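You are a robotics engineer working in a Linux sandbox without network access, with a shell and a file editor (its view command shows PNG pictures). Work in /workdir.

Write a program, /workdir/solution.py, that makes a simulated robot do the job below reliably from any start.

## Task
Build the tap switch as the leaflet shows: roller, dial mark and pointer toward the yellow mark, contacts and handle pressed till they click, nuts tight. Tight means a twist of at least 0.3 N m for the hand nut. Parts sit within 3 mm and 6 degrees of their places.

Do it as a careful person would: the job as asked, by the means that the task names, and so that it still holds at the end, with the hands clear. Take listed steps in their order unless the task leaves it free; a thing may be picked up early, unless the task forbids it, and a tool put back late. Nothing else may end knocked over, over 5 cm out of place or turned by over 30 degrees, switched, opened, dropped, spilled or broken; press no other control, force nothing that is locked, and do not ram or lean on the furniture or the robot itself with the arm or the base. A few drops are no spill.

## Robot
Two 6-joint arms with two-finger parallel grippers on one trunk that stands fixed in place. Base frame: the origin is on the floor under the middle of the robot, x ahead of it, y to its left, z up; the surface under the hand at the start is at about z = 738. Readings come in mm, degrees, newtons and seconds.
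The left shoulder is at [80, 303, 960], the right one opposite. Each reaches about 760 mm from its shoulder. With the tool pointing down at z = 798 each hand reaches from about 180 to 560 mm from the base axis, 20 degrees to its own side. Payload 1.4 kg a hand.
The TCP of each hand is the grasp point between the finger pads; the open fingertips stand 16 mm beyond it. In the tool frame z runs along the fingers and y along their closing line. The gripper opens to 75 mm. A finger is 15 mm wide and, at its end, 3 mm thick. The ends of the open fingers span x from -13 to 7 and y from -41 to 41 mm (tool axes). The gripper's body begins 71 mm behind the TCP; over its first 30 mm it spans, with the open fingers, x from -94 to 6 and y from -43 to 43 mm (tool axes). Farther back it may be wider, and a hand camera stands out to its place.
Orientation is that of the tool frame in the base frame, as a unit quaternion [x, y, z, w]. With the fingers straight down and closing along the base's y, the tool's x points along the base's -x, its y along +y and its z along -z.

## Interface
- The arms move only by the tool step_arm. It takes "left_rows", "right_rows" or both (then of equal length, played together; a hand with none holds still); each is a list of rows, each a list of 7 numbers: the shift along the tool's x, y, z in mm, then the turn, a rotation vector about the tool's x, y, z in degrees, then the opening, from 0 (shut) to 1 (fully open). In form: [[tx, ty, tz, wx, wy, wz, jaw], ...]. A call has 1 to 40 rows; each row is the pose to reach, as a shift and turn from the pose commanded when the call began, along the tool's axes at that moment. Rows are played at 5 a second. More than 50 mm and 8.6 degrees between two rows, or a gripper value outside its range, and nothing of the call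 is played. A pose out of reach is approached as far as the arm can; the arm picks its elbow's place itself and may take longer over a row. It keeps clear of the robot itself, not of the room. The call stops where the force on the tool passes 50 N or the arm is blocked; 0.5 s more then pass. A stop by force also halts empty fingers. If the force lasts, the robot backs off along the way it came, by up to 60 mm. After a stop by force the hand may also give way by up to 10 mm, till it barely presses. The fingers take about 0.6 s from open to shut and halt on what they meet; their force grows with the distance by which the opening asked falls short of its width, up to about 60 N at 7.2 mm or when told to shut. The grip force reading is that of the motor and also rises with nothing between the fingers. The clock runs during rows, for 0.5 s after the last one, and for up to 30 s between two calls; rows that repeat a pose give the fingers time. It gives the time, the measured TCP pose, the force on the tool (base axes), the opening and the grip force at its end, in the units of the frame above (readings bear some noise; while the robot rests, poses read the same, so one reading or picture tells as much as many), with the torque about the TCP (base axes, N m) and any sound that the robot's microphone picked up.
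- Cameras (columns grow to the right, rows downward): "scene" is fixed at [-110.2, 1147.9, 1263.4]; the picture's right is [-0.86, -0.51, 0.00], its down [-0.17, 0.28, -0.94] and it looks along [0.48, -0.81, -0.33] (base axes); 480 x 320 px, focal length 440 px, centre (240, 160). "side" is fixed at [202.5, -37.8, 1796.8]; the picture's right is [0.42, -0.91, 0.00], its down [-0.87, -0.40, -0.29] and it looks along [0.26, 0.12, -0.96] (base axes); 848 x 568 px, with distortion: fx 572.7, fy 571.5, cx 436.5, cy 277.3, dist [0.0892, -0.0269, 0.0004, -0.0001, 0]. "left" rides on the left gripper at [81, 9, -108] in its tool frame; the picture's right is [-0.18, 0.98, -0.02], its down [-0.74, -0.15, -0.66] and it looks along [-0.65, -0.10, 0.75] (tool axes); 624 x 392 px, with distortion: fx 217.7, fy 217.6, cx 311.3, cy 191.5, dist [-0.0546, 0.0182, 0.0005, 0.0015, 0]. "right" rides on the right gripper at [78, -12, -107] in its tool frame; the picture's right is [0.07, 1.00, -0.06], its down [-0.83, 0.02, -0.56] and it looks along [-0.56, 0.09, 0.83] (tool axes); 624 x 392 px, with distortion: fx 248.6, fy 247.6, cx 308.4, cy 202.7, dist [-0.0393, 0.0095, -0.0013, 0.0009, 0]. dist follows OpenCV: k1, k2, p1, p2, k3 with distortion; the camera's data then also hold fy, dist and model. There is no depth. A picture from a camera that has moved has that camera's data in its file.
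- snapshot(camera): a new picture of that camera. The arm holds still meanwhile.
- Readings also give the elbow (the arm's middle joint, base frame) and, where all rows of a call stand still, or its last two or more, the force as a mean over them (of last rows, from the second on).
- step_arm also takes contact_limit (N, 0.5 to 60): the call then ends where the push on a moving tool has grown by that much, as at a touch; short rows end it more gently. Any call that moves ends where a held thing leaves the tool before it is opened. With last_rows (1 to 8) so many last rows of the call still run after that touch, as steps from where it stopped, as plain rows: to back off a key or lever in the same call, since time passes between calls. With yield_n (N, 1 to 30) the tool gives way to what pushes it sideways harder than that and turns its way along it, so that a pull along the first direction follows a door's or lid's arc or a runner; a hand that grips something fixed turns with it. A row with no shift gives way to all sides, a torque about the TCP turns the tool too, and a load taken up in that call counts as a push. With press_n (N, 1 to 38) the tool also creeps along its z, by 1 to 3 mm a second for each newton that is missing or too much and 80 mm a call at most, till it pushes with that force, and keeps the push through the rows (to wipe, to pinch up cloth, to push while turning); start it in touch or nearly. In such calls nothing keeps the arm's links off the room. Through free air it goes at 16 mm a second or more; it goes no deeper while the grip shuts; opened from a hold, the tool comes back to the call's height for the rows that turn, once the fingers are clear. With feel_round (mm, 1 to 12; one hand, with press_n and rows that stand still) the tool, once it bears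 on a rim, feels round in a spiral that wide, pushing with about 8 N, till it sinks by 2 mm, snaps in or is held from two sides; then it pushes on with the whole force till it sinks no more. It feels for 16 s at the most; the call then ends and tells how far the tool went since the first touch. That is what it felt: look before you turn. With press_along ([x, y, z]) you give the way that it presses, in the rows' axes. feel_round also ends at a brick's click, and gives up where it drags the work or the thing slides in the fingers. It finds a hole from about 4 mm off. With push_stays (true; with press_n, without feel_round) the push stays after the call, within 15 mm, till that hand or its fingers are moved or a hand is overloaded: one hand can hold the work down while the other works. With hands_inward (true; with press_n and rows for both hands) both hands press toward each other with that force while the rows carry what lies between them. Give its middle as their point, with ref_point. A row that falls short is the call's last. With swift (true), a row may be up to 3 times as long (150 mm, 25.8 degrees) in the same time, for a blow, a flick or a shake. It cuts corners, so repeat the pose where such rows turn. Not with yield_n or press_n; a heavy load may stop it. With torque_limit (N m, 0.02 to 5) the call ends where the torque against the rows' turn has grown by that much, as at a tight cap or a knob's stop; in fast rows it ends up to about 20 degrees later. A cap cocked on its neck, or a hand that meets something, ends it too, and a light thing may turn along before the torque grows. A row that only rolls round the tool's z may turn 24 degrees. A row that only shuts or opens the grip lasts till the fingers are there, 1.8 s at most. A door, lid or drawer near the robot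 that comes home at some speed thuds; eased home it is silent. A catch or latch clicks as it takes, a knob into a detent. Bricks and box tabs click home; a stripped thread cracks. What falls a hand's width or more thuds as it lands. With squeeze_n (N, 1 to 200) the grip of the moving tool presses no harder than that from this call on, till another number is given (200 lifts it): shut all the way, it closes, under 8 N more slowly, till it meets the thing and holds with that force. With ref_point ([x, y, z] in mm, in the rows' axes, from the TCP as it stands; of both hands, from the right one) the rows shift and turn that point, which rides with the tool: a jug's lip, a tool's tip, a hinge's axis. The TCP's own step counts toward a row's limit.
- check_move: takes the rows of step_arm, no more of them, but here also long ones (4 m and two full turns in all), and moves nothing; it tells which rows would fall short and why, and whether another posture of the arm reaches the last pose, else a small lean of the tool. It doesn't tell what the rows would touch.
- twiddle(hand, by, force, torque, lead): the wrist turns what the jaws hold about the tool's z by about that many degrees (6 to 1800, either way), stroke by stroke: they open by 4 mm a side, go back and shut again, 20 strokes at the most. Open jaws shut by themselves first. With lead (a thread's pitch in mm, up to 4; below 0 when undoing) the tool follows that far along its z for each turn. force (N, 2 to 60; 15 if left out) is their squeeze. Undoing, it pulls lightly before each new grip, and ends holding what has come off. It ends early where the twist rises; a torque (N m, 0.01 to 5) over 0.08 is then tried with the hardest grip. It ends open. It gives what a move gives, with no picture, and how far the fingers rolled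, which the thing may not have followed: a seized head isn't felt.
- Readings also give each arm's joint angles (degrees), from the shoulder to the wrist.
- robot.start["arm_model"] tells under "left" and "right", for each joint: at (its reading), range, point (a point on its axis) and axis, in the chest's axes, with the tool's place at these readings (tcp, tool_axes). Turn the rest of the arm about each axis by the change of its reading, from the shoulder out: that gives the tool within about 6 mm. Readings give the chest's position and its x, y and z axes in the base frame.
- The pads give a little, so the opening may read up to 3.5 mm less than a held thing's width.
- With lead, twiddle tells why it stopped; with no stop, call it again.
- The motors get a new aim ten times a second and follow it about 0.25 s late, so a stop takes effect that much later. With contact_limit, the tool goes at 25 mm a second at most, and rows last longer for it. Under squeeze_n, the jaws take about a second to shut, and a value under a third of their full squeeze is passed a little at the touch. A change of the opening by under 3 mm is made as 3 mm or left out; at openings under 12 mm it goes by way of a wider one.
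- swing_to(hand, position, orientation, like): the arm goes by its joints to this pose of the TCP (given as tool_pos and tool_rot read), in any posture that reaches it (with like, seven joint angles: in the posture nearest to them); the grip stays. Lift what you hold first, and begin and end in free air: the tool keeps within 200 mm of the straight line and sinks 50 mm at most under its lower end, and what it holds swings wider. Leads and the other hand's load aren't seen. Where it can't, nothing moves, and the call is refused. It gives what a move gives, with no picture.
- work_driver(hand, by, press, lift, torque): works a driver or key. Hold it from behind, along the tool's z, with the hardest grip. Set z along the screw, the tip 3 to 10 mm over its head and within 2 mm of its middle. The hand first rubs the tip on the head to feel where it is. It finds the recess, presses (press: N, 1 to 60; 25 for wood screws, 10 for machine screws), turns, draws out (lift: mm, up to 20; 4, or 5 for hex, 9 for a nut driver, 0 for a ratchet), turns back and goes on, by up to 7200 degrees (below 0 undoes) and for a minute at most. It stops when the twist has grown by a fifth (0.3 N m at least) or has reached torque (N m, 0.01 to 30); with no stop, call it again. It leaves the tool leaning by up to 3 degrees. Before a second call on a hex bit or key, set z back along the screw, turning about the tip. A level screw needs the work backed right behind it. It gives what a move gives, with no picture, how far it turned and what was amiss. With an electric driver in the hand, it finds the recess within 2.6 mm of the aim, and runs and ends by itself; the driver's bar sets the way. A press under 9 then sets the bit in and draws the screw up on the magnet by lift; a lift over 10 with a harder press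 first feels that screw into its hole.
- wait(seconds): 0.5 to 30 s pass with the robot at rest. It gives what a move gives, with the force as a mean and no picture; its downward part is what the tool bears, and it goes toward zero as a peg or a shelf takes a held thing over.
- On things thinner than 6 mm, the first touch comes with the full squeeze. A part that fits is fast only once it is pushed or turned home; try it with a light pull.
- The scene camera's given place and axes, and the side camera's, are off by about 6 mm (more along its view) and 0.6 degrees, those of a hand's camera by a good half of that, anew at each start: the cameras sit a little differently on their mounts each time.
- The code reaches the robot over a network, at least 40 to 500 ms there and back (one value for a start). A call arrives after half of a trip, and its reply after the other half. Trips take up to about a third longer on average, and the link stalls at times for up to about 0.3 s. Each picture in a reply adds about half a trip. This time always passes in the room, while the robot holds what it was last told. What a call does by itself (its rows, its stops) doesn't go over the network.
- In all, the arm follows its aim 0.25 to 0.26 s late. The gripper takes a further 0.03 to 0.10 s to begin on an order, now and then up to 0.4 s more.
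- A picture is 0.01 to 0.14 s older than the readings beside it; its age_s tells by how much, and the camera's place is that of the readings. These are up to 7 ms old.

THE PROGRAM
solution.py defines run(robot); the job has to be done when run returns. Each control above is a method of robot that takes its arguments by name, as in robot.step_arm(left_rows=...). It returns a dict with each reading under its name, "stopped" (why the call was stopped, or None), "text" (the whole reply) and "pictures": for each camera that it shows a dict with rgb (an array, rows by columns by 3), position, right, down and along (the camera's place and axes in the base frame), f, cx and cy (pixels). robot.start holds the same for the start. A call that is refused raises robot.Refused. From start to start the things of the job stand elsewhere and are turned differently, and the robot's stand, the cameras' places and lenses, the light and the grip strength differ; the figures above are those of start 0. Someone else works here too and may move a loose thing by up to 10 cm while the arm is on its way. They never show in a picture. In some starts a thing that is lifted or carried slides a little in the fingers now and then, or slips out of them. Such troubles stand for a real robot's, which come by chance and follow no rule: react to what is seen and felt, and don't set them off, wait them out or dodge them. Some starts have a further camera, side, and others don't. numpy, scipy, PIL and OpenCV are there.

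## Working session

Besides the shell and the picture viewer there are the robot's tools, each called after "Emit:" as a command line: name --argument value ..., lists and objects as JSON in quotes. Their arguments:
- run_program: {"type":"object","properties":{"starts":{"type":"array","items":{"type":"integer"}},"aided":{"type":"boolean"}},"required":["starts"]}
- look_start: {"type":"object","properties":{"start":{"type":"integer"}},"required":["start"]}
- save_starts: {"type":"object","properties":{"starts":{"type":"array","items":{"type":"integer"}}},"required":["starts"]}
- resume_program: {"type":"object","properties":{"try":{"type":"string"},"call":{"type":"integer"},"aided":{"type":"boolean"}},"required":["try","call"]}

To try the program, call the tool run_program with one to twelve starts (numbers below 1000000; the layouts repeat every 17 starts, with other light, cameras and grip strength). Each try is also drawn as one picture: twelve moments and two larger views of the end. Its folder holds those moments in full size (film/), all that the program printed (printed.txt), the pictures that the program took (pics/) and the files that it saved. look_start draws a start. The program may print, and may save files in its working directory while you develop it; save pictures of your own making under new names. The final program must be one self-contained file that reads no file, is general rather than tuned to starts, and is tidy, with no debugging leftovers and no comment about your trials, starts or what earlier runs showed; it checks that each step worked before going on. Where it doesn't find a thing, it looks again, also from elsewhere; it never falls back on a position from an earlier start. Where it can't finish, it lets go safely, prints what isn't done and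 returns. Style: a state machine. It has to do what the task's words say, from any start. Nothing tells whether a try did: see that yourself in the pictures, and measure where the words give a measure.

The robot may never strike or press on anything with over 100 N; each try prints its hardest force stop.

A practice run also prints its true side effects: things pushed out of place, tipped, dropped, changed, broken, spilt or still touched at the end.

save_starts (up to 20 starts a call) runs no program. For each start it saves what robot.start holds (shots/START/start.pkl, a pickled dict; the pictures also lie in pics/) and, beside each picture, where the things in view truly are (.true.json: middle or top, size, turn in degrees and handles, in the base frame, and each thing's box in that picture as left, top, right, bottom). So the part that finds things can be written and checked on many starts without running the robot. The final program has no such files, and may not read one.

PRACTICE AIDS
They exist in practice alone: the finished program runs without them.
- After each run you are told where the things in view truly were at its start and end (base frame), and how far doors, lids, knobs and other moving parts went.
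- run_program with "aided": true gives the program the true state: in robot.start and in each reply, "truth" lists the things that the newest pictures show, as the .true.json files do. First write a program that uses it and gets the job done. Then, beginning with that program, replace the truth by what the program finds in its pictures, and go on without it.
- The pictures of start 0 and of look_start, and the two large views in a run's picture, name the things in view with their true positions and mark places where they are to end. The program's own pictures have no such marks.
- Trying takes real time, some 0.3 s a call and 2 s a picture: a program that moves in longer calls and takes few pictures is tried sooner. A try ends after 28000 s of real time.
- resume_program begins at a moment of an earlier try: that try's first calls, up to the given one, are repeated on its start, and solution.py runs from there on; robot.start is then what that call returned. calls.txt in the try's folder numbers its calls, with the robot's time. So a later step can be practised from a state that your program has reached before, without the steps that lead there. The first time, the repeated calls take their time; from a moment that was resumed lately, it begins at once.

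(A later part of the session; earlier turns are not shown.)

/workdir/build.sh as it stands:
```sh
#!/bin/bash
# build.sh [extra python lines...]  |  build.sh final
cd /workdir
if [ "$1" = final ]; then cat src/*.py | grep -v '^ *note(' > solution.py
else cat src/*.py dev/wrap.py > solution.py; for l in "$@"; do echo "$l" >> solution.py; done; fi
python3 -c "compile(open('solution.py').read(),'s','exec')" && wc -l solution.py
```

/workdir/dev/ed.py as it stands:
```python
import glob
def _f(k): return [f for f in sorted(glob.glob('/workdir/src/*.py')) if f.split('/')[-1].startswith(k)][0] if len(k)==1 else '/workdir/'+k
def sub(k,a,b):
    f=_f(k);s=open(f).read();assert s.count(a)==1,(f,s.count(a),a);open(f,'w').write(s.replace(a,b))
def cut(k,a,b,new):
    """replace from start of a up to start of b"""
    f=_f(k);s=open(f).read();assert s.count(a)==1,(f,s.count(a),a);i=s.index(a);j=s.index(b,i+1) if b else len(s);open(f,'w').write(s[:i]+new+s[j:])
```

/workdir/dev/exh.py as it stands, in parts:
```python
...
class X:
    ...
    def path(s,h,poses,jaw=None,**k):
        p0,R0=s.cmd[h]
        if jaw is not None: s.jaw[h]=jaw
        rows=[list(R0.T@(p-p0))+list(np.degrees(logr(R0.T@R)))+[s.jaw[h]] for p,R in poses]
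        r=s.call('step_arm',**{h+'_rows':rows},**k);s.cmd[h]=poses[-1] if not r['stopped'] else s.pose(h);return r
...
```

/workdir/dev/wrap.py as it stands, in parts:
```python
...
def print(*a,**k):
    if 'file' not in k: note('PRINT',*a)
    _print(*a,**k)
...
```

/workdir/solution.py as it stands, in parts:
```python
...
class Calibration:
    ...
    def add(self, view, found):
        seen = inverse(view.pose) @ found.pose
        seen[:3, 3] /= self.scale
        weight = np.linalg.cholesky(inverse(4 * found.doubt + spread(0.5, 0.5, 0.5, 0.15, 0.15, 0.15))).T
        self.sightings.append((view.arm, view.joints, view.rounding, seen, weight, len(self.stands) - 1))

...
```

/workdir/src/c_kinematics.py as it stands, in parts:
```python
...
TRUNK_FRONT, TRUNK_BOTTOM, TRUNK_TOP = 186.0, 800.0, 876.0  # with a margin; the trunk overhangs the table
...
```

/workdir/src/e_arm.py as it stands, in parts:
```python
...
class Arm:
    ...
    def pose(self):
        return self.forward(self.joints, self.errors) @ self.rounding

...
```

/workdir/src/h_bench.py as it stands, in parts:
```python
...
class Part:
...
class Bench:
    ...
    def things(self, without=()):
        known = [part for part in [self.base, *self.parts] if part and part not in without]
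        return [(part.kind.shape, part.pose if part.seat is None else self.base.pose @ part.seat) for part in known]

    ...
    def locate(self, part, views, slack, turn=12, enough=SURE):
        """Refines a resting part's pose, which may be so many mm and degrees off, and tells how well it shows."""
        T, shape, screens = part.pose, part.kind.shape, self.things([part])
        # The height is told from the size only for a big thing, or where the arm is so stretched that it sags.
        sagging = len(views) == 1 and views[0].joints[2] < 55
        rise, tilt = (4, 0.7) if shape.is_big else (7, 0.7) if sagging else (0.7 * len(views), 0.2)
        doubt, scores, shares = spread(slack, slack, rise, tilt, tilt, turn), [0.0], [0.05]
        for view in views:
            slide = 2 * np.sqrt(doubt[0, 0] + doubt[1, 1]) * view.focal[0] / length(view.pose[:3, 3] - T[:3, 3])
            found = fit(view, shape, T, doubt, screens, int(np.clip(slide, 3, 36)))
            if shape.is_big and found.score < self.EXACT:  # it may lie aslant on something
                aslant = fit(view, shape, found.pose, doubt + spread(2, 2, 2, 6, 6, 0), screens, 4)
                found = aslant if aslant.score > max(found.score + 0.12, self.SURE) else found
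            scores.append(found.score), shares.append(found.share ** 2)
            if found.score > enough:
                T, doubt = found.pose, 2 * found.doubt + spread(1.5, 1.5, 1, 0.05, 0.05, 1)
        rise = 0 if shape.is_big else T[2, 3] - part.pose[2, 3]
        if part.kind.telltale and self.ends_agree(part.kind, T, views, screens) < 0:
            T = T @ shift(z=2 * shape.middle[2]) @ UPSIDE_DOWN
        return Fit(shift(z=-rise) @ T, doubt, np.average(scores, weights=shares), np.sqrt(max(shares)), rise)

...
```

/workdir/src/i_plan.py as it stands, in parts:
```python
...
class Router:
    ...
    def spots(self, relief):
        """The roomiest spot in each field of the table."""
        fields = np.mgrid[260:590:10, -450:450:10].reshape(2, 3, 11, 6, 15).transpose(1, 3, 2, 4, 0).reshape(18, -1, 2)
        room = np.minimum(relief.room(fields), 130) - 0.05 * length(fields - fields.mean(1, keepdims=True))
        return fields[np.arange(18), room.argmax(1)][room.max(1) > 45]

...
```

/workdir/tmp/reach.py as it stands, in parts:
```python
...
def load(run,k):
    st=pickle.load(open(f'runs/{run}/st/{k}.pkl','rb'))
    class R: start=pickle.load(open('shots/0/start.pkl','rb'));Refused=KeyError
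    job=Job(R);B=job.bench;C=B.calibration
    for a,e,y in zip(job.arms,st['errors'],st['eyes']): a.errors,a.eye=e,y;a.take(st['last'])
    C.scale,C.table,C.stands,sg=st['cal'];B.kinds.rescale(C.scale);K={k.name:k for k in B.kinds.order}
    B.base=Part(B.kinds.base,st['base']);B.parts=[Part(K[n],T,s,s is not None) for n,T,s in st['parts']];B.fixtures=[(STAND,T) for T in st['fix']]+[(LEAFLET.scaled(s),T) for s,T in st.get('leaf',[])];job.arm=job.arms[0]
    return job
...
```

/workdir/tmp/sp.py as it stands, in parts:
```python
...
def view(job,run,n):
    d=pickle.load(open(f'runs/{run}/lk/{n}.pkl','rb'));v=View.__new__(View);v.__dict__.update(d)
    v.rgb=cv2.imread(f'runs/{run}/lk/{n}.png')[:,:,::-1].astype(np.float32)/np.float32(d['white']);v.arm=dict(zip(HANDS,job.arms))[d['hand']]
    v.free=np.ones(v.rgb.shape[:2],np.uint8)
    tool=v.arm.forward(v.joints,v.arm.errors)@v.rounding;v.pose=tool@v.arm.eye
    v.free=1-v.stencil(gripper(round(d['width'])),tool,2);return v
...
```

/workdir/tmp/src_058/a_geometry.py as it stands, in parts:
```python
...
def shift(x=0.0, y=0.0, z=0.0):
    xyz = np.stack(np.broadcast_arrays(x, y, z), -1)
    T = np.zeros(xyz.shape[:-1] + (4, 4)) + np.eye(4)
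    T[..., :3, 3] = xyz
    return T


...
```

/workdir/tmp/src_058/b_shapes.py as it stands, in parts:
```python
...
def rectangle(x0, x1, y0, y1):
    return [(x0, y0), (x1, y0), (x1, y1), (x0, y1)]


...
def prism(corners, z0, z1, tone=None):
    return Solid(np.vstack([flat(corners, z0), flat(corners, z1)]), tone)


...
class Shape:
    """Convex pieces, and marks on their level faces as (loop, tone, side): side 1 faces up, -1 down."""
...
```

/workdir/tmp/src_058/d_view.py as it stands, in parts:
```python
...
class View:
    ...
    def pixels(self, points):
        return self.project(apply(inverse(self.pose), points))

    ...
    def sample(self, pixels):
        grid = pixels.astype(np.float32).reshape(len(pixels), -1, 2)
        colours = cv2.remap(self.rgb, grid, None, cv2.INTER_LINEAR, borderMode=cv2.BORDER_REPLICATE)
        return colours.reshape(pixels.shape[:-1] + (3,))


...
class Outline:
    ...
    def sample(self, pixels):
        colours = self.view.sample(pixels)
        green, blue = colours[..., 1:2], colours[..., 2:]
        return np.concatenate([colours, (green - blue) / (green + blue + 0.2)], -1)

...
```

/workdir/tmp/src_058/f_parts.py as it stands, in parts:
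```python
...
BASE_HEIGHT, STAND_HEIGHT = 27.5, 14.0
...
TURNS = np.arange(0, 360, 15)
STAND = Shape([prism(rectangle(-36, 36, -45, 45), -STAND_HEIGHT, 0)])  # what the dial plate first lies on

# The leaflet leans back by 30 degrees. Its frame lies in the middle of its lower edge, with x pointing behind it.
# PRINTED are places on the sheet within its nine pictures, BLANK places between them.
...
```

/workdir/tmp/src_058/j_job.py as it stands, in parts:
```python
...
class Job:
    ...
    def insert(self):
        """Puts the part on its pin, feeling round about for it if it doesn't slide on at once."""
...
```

```bash
cd /workdir && cat > tmp/te.py <<'E'
import sys;sys.path.insert(0,'tmp')
from sp import *
job=load('063_start114',467)
for n in 470,488,496,502,508,514,520:
    v=view(job,'063_start114',n);e=v.pose[:3,3]
    xs=np.arange(230,100,-.5);P=np.c_[xs,xs*0-200,xs*0+746];g=v.sample(v.pixels(P))[:,1];i=np.diff(g).argmin()
    print(n,e.round(),xs[i],[(z,round(xs[i]+(e[0]-xs[i])*(z-746)/(e[2]-746))) for z in (800,830,860,880)])
E
python3 tmp/te.py; sed -n 90,104p src/d_view.py; sed -n 167,196p src/d_view.py
```

```text
470 [147. -95. 953.] 190.0 [(800, 179), (830, 173), (860, 166), (880, 162)]
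488 [170. -95. 957.] 166.0 [(800, 167), (830, 168), (860, 168), (880, 169)]
496 [ 186. -120.  954.] 161.5 [(800, 168), (830, 171), (860, 175), (880, 177)]
502 [ 186. -106.  954.] 161.0 [(800, 168), (830, 171), (860, 175), (880, 177)]
508 [ 186. -107.  954.] 161.0 [(800, 168), (830, 171), (860, 175), (880, 177)]
514 [ 187. -112.  954.] 161.0 [(800, 168), (830, 171), (860, 175), (880, 178)]
520 [ 149. -128.  953.] 190.0 [(800, 179), (830, 173), (860, 167), (880, 164)]
class Outline:
    """The contours of a shape as they should appear in a view, less what the screens (shape, pose) hide."""

    def __init__(self, view, shape, T, screens=(), most=1000, spacing=2.5):
        self.view = view
        eye = point(inverse(T), view.pose[:3, 3])
        points, tangents, tones = shape.contours(eye, spacing * length(eye - shape.middle) / view.focal[0])
        seen = view.shows(view.pixels(apply(T, points)))
        for screen, S in screens:
            back = inverse(S)
            seen[seen] = ~screen.hides(apply(back @ T, points[seen]), point(back, view.pose[:3, 3]), 1.2)
        self.share, seen = seen.sum() / max(len(seen), 1), np.flatnonzero(seen)[::1 + seen.sum() // most]
        self.points, self.tangents, self.tones = points[seen], tangents[seen], tones[seen]
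        self.place(T)

def fit(view, shape, T, doubt, screens=(), slide=0, reaches=None):
    """Nudges a pose, as far as the doubt allows, till the shape's contours lie on the picture's edges."""
    camera, reaches = inverse(view.pose), reaches or (10, 6) * bool(slide and shape.is_big) + (4, 2.5, 1.5)
    prior = np.eye(6 + len(TONES)) / 0.25 ** 2
    prior[:6, :6] = inverse(doubt)
    values = np.zeros(len(prior))  # the nudge, then the pixels by which each tone's contours swell

    def rates(outline):
        moved = np.array([camera @ nudged(T, values[:6] + d) for d in 0.01 * np.eye(6)])
        return np.moveaxis(view.project(apply(moved, outline.points)) - outline.pixels, 0, -1) / 0.01

    for reach in (0,) * bool(slide) + reaches:
        outline = Outline(view, shape, nudged(T, values), screens, 1000 if reach else 150)
        if len(outline.points) < 8:
            return Fit(T, doubt)
        if not reach:
            A, b = rates(outline).reshape(-1, 6), np.tile(outline.best_slide(slide)[0], len(outline.points))
            values[:6] = np.linalg.solve(A.T @ A + prior[:6, :6] * len(b) / 8, A.T @ b)
        for _ in range(3 * bool(reach)):
            outline.place(nudged(T, values))
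            offsets, clear = outline.edges(reach)
            offsets -= values[6 + outline.tones]
            A = np.column_stack([np.einsum("nk,nkv->nv", outline.normals, rates(outline)),
                                 np.eye(len(TONES))[outline.tones]])
            weights = clear / (1 + (offsets / (0.55 * reach)) ** 2) ** 2 / (0.6 * reach) ** 2
            covariance = inverse(A.T @ (A * weights[:, None]) + prior)
            values += covariance @ (A.T @ (weights * offsets) - prior @ values)
    across, along = outline.slopes(outline.pixels + offsets[:, None] * outline.normals)
    score = np.mean(clear * (abs(offsets) < 1.1) * (along < 0.55 * across + 0.015))
    return Fit(nudged(T, values), covariance[:6, :6], float(score), outline.share)
```

```bash
cd /workdir && python3 - <<'E'
import sys;sys.path.insert(0,'dev')
from ed import *
sub('f','''STAND = Shape([prism(rectangle(-36, 36, -45, 45), -STAND_HEIGHT, 0)])  # what the dial plate first lies on
''','''STAND = Shape([prism(rectangle(-36, 36, -45, 45), -STAND_HEIGHT, 0)])  # what the dial plate first lies on
TRUNK = Shape([prism(rectangle(0, 170, -600, 600), TRUNK_BOTTOM, 852)])  # the robot's, in the base frame
''')
sub('h','''        T, shape, screens = part.pose, part.kind.shape, self.things([part])
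''','''        T, shape, screens = part.pose, part.kind.shape, [*self.things([part]), (TRUNK, np.eye(4))]
''')
sub('i','''np.mgrid[260:590:10, -450:450:10].reshape(2, 3, 11, 6, 15)''','''np.mgrid[290:590:10, -450:450:10].reshape(2, 3, 10, 6, 15)''')
E
cat > tmp/te.py <<'E'
import sys;sys.path.insert(0,'tmp')
from sp import *
job=load('063_start114',467);B=job.bench;B.parts=[p for p in B.parts if p.kind is not B.kinds.contact or p.seat is not None]
for n,y in (470,-92),(488,-92),(496,-121),(520,-121):
    v=view(job,'063_start114',n);f=B.locate(Part(B.kinds.contact,shift(189,y,B.table)),[v],8,enough=B.LIKELY);print(n,f.score,f.share,f.pose[:3,3])
E
python3 tmp/te.py; python3 tmp/cov.py any 48 | tail -3; python3 tmp/cov.py near 32 | tail -3; python3 tmp/cov.py base 32 | tail -3
```

```text
470 0.0 0.22360679774997896 [189.  -92.  745.7]
488 0.8827313869108819 0.9361702127659575 [187.6 -92.8 745.7]
496 0.9315440768287295 1.0 [ 188.1 -121.6  745.7]
520 0.508790468649412 0.23404255319148937 [ 188.8 -121.5  745.7]

 any bad 0 of 48 nudges 4 time 32 max 2.4
7 handle [215. -16.] -1 | 
 near bad 1 of 32 nudges 5 time 34 max 4.5
1 contact [224. -22.] 0 | 2 contact [233.  58.] 0 | 8 contact [260. -97.] 0 | 10 contact [259. -31.] 0 | 14 hand nut [245.  37.] 1 | 
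 base bad 5 of 32 nudges 9 time 38 max 3.9
```

```bash
cd /workdir && sed -i 's/rectangle(0, 170, -600, 600), TRUNK_BOTTOM, 852/rectangle(0, 168, -600, 600), TRUNK_BOTTOM, 846/' src/f_parts.py && python3 tmp/te.py && ./build.sh
```

```text
470 0.6215472166136401 0.2978723404255319 [186.9 -93.  745.7]
488 0.8827313869108819 0.9361702127659575 [187.6 -92.8 745.7]
496 0.9315440768287295 1.0 [ 188.1 -121.6  745.7]
520 0.6476981700073547 0.6808510638297872 [ 188.9 -121.8  745.7]
2124 solution.py
```

Emit:
run_program --starts '[278,279,280,281,282,283]'

```text
start 278: the program ran to its end; ended at 1439 s after 683 calls; force stops 0; side effects: none; picture: runs/064_start278/film.png
truly, at the start (base frame, mm): tap switch base middle [572.0, -121.0, 790.0], turned -9.0 degrees; rotor middle [513.0, -478.0, 778.0], turned -110.0 degrees; spacer middle [362.0, -11.0, 766.0], turned -115.0 degrees; spacer middle [369.0, -126.0, 766.0], turned -41.0 degrees; dial plate middle [660.0, -391.0, 761.0], turned -79.0 degrees; fixed contact middle [375.0, -174.0, 750.0], turned 29.0 degrees; fixed contact middle [498.0, 187.0, 750.0], turned 65.0 degrees; fixed contact middle [328.0, -494.0, 750.0], turned -3.0 degrees; fixed contact middle [449.0, 85.0, 750.0], turned -173.0 degrees; fixed contact middle [527.0, 277.0, 750.0], turned -66.0 degrees; fixed contact middle [527.0, 108.0, 750.0], turned -161.0 degrees; hand nut middle [393.0, -76.0, 753.0], turned -112.0 degrees; hand nut middle [447.0, -199.0, 753.0], turned -120.0 degrees; pointer handle middle [460.0, -353.0, 756.0], turned 177.0 degrees
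truly, at the end (base frame, mm): tap switch base middle [330.0, -3.0, 790.0], turned -31.0 degrees; rotor middle [324.0, -14.0, 805.0], turned -32.0 degrees; spacer middle [266.0, 35.0, 793.0], turned 105.0 degrees; spacer middle [396.0, -43.0, 793.0], turned -84.0 degrees; dial plate middle [331.0, -5.0, 820.0], turned -31.0 degrees; fixed contact middle [298.0, -21.0, 783.0], turned -47.0 degrees; fixed contact middle [330.0, -40.0, 783.0], turned -50.0 degrees; fixed contact middle [363.0, 15.0, 783.0], turned 174.0 degrees; fixed contact middle [299.0, 16.0, 783.0], turned -57.0 degrees; fixed contact middle [331.0, 34.0, 783.0], turned -103.0 degrees; fixed contact middle [362.0, -22.0, 783.0], turned 119.0 degrees; hand nut middle [395.0, -42.0, 833.0], turned 133.0 degrees; hand nut middle [265.0, 36.0, 833.0], turned -14.0 degrees; pointer handle middle [331.0, -2.0, 840.0], turned -30.0 degrees

start 279: the program ran to its end; ended at 1482 s after 698 calls; force stops 0; side effects: none; picture: runs/064_start279/film.png
truly, at the start (base frame, mm): tap switch base middle [523.0, 70.0, 780.0], turned -93.0 degrees; rotor middle [297.0, -148.0, 768.0], turned 171.0 degrees; spacer middle [674.0, 47.0, 757.0], turned -128.0 degrees; spacer middle [628.0, 160.0, 757.0], turned 116.0 degrees; dial plate middle [591.0, -239.0, 753.0], turned -100.0 degrees; fixed contact middle [514.0, -131.0, 742.0], turned -102.0 degrees; fixed contact middle [493.0, 247.0, 742.0], turned -164.0 degrees; fixed contact middle [358.0, -319.0, 742.0], turned 76.0 degrees; fixed contact middle [611.0, -46.0, 742.0], turned 174.0 degrees; fixed contact middle [642.0, 379.0, 742.0], turned -122.0 degrees; fixed contact middle [412.0, -114.0, 742.0], turned 161.0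 degrees; hand nut middle [538.0, 381.0, 744.0], turned 0.0 degrees; hand nut middle [332.0, -19.0, 744.0], turned 118.0 degrees; pointer handle middle [485.0, -297.0, 747.0], turned -9.0 degrees
truly, at the end (base frame, mm): tap switch base middle [322.0, 0.0, 780.0], turned 30.0 degrees; rotor middle [328.0, -11.0, 795.0], turned 30.0 degrees; spacer middle [386.0, 37.0, 783.0], turned 80.0 degrees; spacer middle [257.0, -36.0, 783.0], turned 117.0 degrees; dial plate middle [321.0, -1.0, 809.0], turned 30.0 degrees; fixed contact middle [322.0, 36.0, 773.0], turned -117.0 degrees; fixed contact middle [291.0, -17.0, 773.0], turned -28.0 degrees; fixed contact middle [321.0, -35.0, 773.0], turned -51.0 degrees; fixed contact middle [353.0, 18.0, 773.0], turned -133.0 degrees; fixed contact middle [352.0, -18.0, 773.0], turned 7.0 degrees; fixed contact middle [291.0, 18.0, 773.0], turned 138.0 degrees; hand nut middle [385.0, 36.0, 822.0], turned 19.0 degrees; hand nut middle [258.0, -36.0, 822.0], turned 41.0 degrees; pointer handle middle [321.0, 2.0, 828.0], turned 30.0 degrees

start 280: the program ran to its end; ended at 1396 s after 628 calls; force stops 0; side effects: none; picture: runs/064_start280/film.png
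truly, at the start (base frame, mm): tap switch base middle [551.0, 75.0, 782.0], turned -74.0 degrees; rotor middle [443.0, 299.0, 771.0], turned 127.0 degrees; spacer middle [351.0, 31.0, 760.0], turned 36.0 degrees; spacer middle [508.0, 510.0, 760.0], turned -125.0 degrees; dial plate middle [604.0, -147.0, 757.0], turned -104.0 degrees; fixed contact middle [455.0, 467.0, 746.0], turned 36.0 degrees; fixed contact middle [461.0, -69.0, 746.0], turned 106.0 degrees; fixed contact middle [385.0, 174.0, 746.0], turned -174.0 degrees; fixed contact middle [439.0, 376.0, 746.0], turned -55.0 degrees; fixed contact middle [383.0, -204.0, 746.0], turned 93.0 degrees; fixed contact middle [596.0, 290.0, 746.0], turned 75.0 degrees; hand nut middle [466.0, 405.0, 748.0], turned 178.0 degrees; hand nut middle [511.0, 401.0, 748.0], turned -95.0 degrees; pointer handle middle [744.0, -101.0, 751.0], turned -152.0 degrees
truly, at the end (base frame, mm): tap switch base middle [325.0, 2.0, 782.0], turned -147.0 degrees; rotor middle [318.0, 12.0, 796.0], turned -147.0 degrees; spacer middle [267.0, -36.0, 785.0], turned 160.0 degrees; spacer middle [383.0, 39.0, 785.0], turned -14.0 degrees; dial plate middle [325.0, 2.0, 809.0], turned -147.0 degrees; fixed contact middle [295.0, 17.0, 776.0], turned 33.0 degrees; fixed contact middle [297.0, -17.0, 776.0], turned -47.0 degrees; fixed contact middle [355.0, -13.0, 776.0], turned 124.0 degrees; fixed contact middle [353.0, 20.0, 776.0], turned 45.0 degrees; fixed contact middle [327.0, -32.0, 776.0], turned -43.0 degrees; fixed contact middle [323.0, 35.0, 776.0], turned 59.0 degrees; hand nut middle [267.0, -36.0, 821.0], turned 99.0 degrees; hand nut middle [383.0, 40.0, 821.0], turned -16.0 degrees; pointer handle middle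 [326.0, 0.0, 827.0], turned -147.0 degrees

start 281: the program ran to its end; ended at 1372 s after 646 calls; force stops 0; side effects: none; picture: runs/064_start281/film.png
truly, at the start (base frame, mm): tap switch base middle [506.0, -113.0, 776.0], turned -71.0 degrees; rotor middle [586.0, 245.0, 764.0], turned -88.0 degrees; spacer middle [556.0, 120.0, 753.0], turned -117.0 degrees; spacer middle [352.0, -152.0, 753.0], turned 92.0 degrees; dial plate middle [569.0, -343.0, 750.0], turned -102.0 degrees; fixed contact middle [338.0, 77.0, 739.0], turned -83.0 degrees; fixed contact middle [400.0, 43.0, 739.0], turned 133.0 degrees; fixed contact middle [478.0, 116.0, 739.0], turned -24.0 degrees; fixed contact middle [482.0, -393.0, 739.0], turned -163.0 degrees; fixed contact middle [439.0, 256.0, 739.0], turned 111.0 degrees; fixed contact middle [572.0, 171.0, 739.0], turned -138.0 degrees; hand nut middle [314.0, -45.0, 741.0], turned 59.0 degrees; hand nut middle [406.0, -356.0, 741.0], turned 64.0 degrees; pointer handle middle [621.0, -117.0, 744.0], turned 164.0 degrees
truly, at the end (base frame, mm): tap switch base middle [336.0, 1.0, 776.0], turned -34.0 degrees; rotor middle [329.0, -10.0, 790.0], turned -33.0 degrees; spacer middle [396.0, -40.0, 779.0], turned -153.0 degrees; spacer middle [276.0, 41.0, 779.0], turned 107.0 degrees; dial plate middle [335.0, 0.0, 804.0], turned -34.0 degrees; fixed contact middle [304.0, -14.0, 770.0], turned -77.0 degrees; fixed contact middle [338.0, 35.0, 770.0], turned -116.0 degrees; fixed contact middle [333.0, -34.0, 770.0], turned 95.0 degrees; fixed contact middle [307.0, 20.0, 770.0], turned 131.0 degrees; fixed contact middle [367.0, 16.0, 770.0], turned 81.0 degrees; fixed contact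 middle [365.0, -19.0, 770.0], turned -30.0 degrees; hand nut middle [277.0, 41.0, 817.0], turned -20.0 degrees; hand nut middle [395.0, -40.0, 817.0], turned -174.0 degrees; pointer handle middle [337.0, 2.0, 823.0], turned -34.0 degrees

start 282: the program ran to its end; ended at 1584 s after 744 calls; force stops 0; side effects: none; picture: runs/064_start282/film.png
truly, at the start (base frame, mm): tap switch base middle [652.0, -41.0, 793.0], turned -103.0 degrees; rotor middle [582.0, 204.0, 779.0], turned 9.0 degrees; spacer middle [444.0, -332.0, 767.0], turned -2.0 degrees; spacer middle [491.0, 209.0, 767.0], turned -126.0 degrees; dial plate middle [702.0, -303.0, 762.0], turned -77.0 degrees; fixed contact middle [490.0, -106.0, 751.0], turned -25.0 degrees; fixed contact middle [435.0, -180.0, 751.0], turned 19.0 degrees; fixed contact middle [616.0, 162.0, 751.0], turned 113.0 degrees; fixed contact middle [719.0, 131.0, 751.0], turned -155.0 degrees; fixed contact middle [396.0, -391.0, 751.0], turned -94.0 degrees; fixed contact middle [540.0, 28.0, 751.0], turned 173.0 degrees; hand nut middle [463.0, 95.0, 753.0], turned -34.0 degrees; hand nut middle [479.0, 257.0, 753.0], turned -141.0 degrees; pointer handle middle [567.0, -341.0, 756.0], turned 65.0 degrees
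truly, at the end (base frame, mm): tap switch base middle [329.0, 5.0, 793.0], turned 152.0 degrees; rotor middle [336.0, 17.0, 808.0], turned 152.0 degrees; spacer middle [400.0, -32.0, 796.0], turned 178.0 degrees; spacer middle [260.0, 43.0, 796.0], turned -3.0 degrees; dial plate middle [329.0, 6.0, 824.0], turned 151.0 degrees; fixed contact middle [295.0, 23.0, 785.0], turned -53.0 degrees; fixed contact middle [296.0, -16.0, 785.0], turned -93.0 degrees; fixed contact middle [328.0, 43.0, 785.0], turned 148.0 degrees; fixed contact middle [362.0, 25.0, 785.0], turned -139.0 degrees; fixed contact middle [363.0, -14.0, 785.0], turned -80.0 degrees; fixed contact middle [330.0, -34.0, 785.0], turned -57.0 degrees; hand nut middle [259.0, 42.0, 838.0], turned 109.0 degrees; hand nut middle [399.0, -33.0, 838.0], turned 133.0 degrees; pointer handle middle [328.0, 3.0, 844.0], turned 152.0 degrees
INSERT: the right hand lost its hold

start 283: the program ran to its end; ended at 1279 s after 619 calls; force stops 0; side effects: none; picture: runs/064_start283/film.png
truly, at the start (base frame, mm): tap switch base middle [404.0, -116.0, 781.0], turned -4.0 degrees; rotor middle [563.0, 29.0, 768.0], turned -110.0 degrees; spacer middle [407.0, 170.0, 756.0], turned 95.0 degrees; spacer middle [590.0, 115.0, 756.0], turned 161.0 degrees; dial plate middle [640.0, -328.0, 750.0], turned -89.0 degrees; fixed contact middle [384.0, -291.0, 740.0], turned 42.0 degrees; fixed contact middle [535.0, 202.0, 740.0], turned -23.0 degrees; fixed contact middle [390.0, 221.0, 740.0], turned -168.0 degrees; fixed contact middle [584.0, -107.0, 740.0], turned -17.0 degrees; fixed contact middle [380.0, -395.0, 740.0], turned 48.0 degrees; fixed contact middle [625.0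, -28.0, 740.0], turned -151.0 degrees; hand nut middle [408.0, 99.0, 742.0], turned -44.0 degrees; hand nut middle [561.0, 76.0, 742.0], turned -157.0 degrees; pointer handle middle [526.0, -286.0, 745.0], turned 25.0 degrees
truly, at the end (base frame, mm): tap switch base middle [310.0, -3.0, 781.0], turned -60.0 degrees; rotor middle [298.0, -11.0, 797.0], turned -59.0 degrees; spacer middle [272.0, 64.0, 784.0], turned 94.0 degrees; spacer middle [350.0, -72.0, 784.0], turned -128.0 degrees; dial plate middle [310.0, -3.0, 812.0], turned -60.0 degrees; fixed contact middle [329.0, -37.0, 774.0], turned 93.0 degrees; fixed contact middle [272.0, -3.0, 774.0], turned 92.0 degrees; fixed contact middle [291.0, 30.0, 774.0], turned -90.0 degrees; fixed contact middle [330.0, 30.0, 774.0], turned 49.0 degrees; fixed contact middle [349.0, -4.0, 774.0], turned -49.0 degrees; fixed contact middle [291.0, -37.0, 774.0], turned 77.0 degrees; hand nut middle [271.0, 65.0, 826.0], turned -19.0 degrees; hand nut middle [349.0, -72.0, 826.0], turned 129.0 degrees; pointer handle middle [312.0, -3.0, 833.0], turned -60.0 degrees
```

```bash
cd /workdir && cat sm.sh; ./sm.sh 064; grep -hE "out of reach" runs/064_*/texts.txt | cut -c1-230; ./build.sh final; awk 'length>120' solution.py; grep -nE "note\(|spy|traceback|pickle|open\(|truth" solution.py; python3 - <<'E'
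import ast,re,collections
s=open('/workdir/solution.py').read();t=ast.parse(s)
words=collections.Counter(re.findall(r'\w+',re.sub(r'#.*|"""[\s\S]*?"""','',s)))
names=set()
for n in ast.walk(t):
    if isinstance(n,(ast.FunctionDef,ast.ClassDef)): names.add(n.name)
    elif isinstance(n,ast.Name) and isinstance(n.ctx,ast.Store): names.add(n.id)
    elif isinstance(n,ast.Attribute) and isinstance(n.ctx,ast.Store): names.add(n.attr)
    elif isinstance(n,ast.alias): names.add(n.asname or n.name)
print('once:',[n for n in names if words[n]<2])
for f in ast.walk(t):
    if isinstance(f,ast.FunctionDef):
        st={n.id for n in ast.walk(f) if isinstance(n,ast.Name) and isinstance(n.ctx,ast.Store)}|{a.arg for a in f.args.args};ld={n.id for n in ast.walk(f) if isinstance(n,ast.Name) and isinstance(n.ctx,ast.Load)}
        if st-ld-{'_','self'}: print(f.name,st-ld)
import builtins
allst=names|{a.arg for n in ast.walk(t) if isinstance(n,ast.arguments) for a in n.args+[x for x in (n.vararg,n.kwarg) if x]}
print('undefined:',{n.id for n in ast.walk(t) if isinstance(n,ast.Name)}-allst-set(dir(builtins)))
E
cp solution.py tmp/final_065.py; rm -rf tmp/src_065; cp -r src tmp/src_065; df -h /workdir | tail -1
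```

```text
#!/bin/bash
for r in /workdir/runs/$1_*; do echo -n "${r##*/} snaps $(grep -c 'heard: snap' $r/texts.txt) "; grep -o 'heard: [a-z]*' $r/texts.txt | grep -v snap | sort | uniq -c | tr '\n' ' '; grep -o 'STATE [A-Z_]*' $r/notes.txt | grep -E 'PLAN|RECOVER|SEARCH|TOW|NUDGE|INSPECT|AGAIN|SURVEY|FIND' | sort | uniq -c | awk '{printf "%s:%s ",$3,$1}'; echo -n "maxtry $(grep -o 'tried [0-9]' $r/notes.txt | sort | tail -1 | cut -c7) "; tail -1 $r/notes.txt; done
064_start278 snaps 7 FIND_BASE:2 NUDGE:1 PLAN:35 SEARCH:3 SURVEY:1 TOW:2 maxtry 0 683 1439s cpu 53.8 MB 287
064_start279 snaps 7 FIND_BASE:2 NUDGE:2 PLAN:35 SEARCH:4 SURVEY:1 TOW:2 maxtry 0 698 1482s cpu 51.7 MB 288
064_start280 snaps 7 FIND_BASE:2 NUDGE:2 PLAN:32 SEARCH:2 SURVEY:1 TOW:2 maxtry 0 628 1395s cpu 46.1 MB 288
064_start281 snaps 7 FIND_BASE:2 PLAN:33 SURVEY:1 TOW:2 maxtry 0 646 1372s cpu 47.7 MB 288
064_start282 snaps 7 FIND_BASE:3 NUDGE:4 PLAN:39 RECOVER:1 SEARCH:6 SURVEY:1 TOW:3 maxtry 0 744 1584s cpu 62.1 MB 288
064_start283 snaps 7 FIND_BASE:1 NUDGE:1 PLAN:32 SEARCH:1 SURVEY:1 TOW:1 maxtry 0 619 1279s cpu 42.9 MB 288
2002 solution.py
once: ['inspect', 'verify', 'survey', 'insert', 'press_again', 'press', 'set_down', 'approach', 'tighten', 'finish', 'search', 'find_base', 'recover', 'pick_up']
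follow {'aim'}
undefined: {'setback'}
/dev/vda        252G   12G   70G  15% /
```

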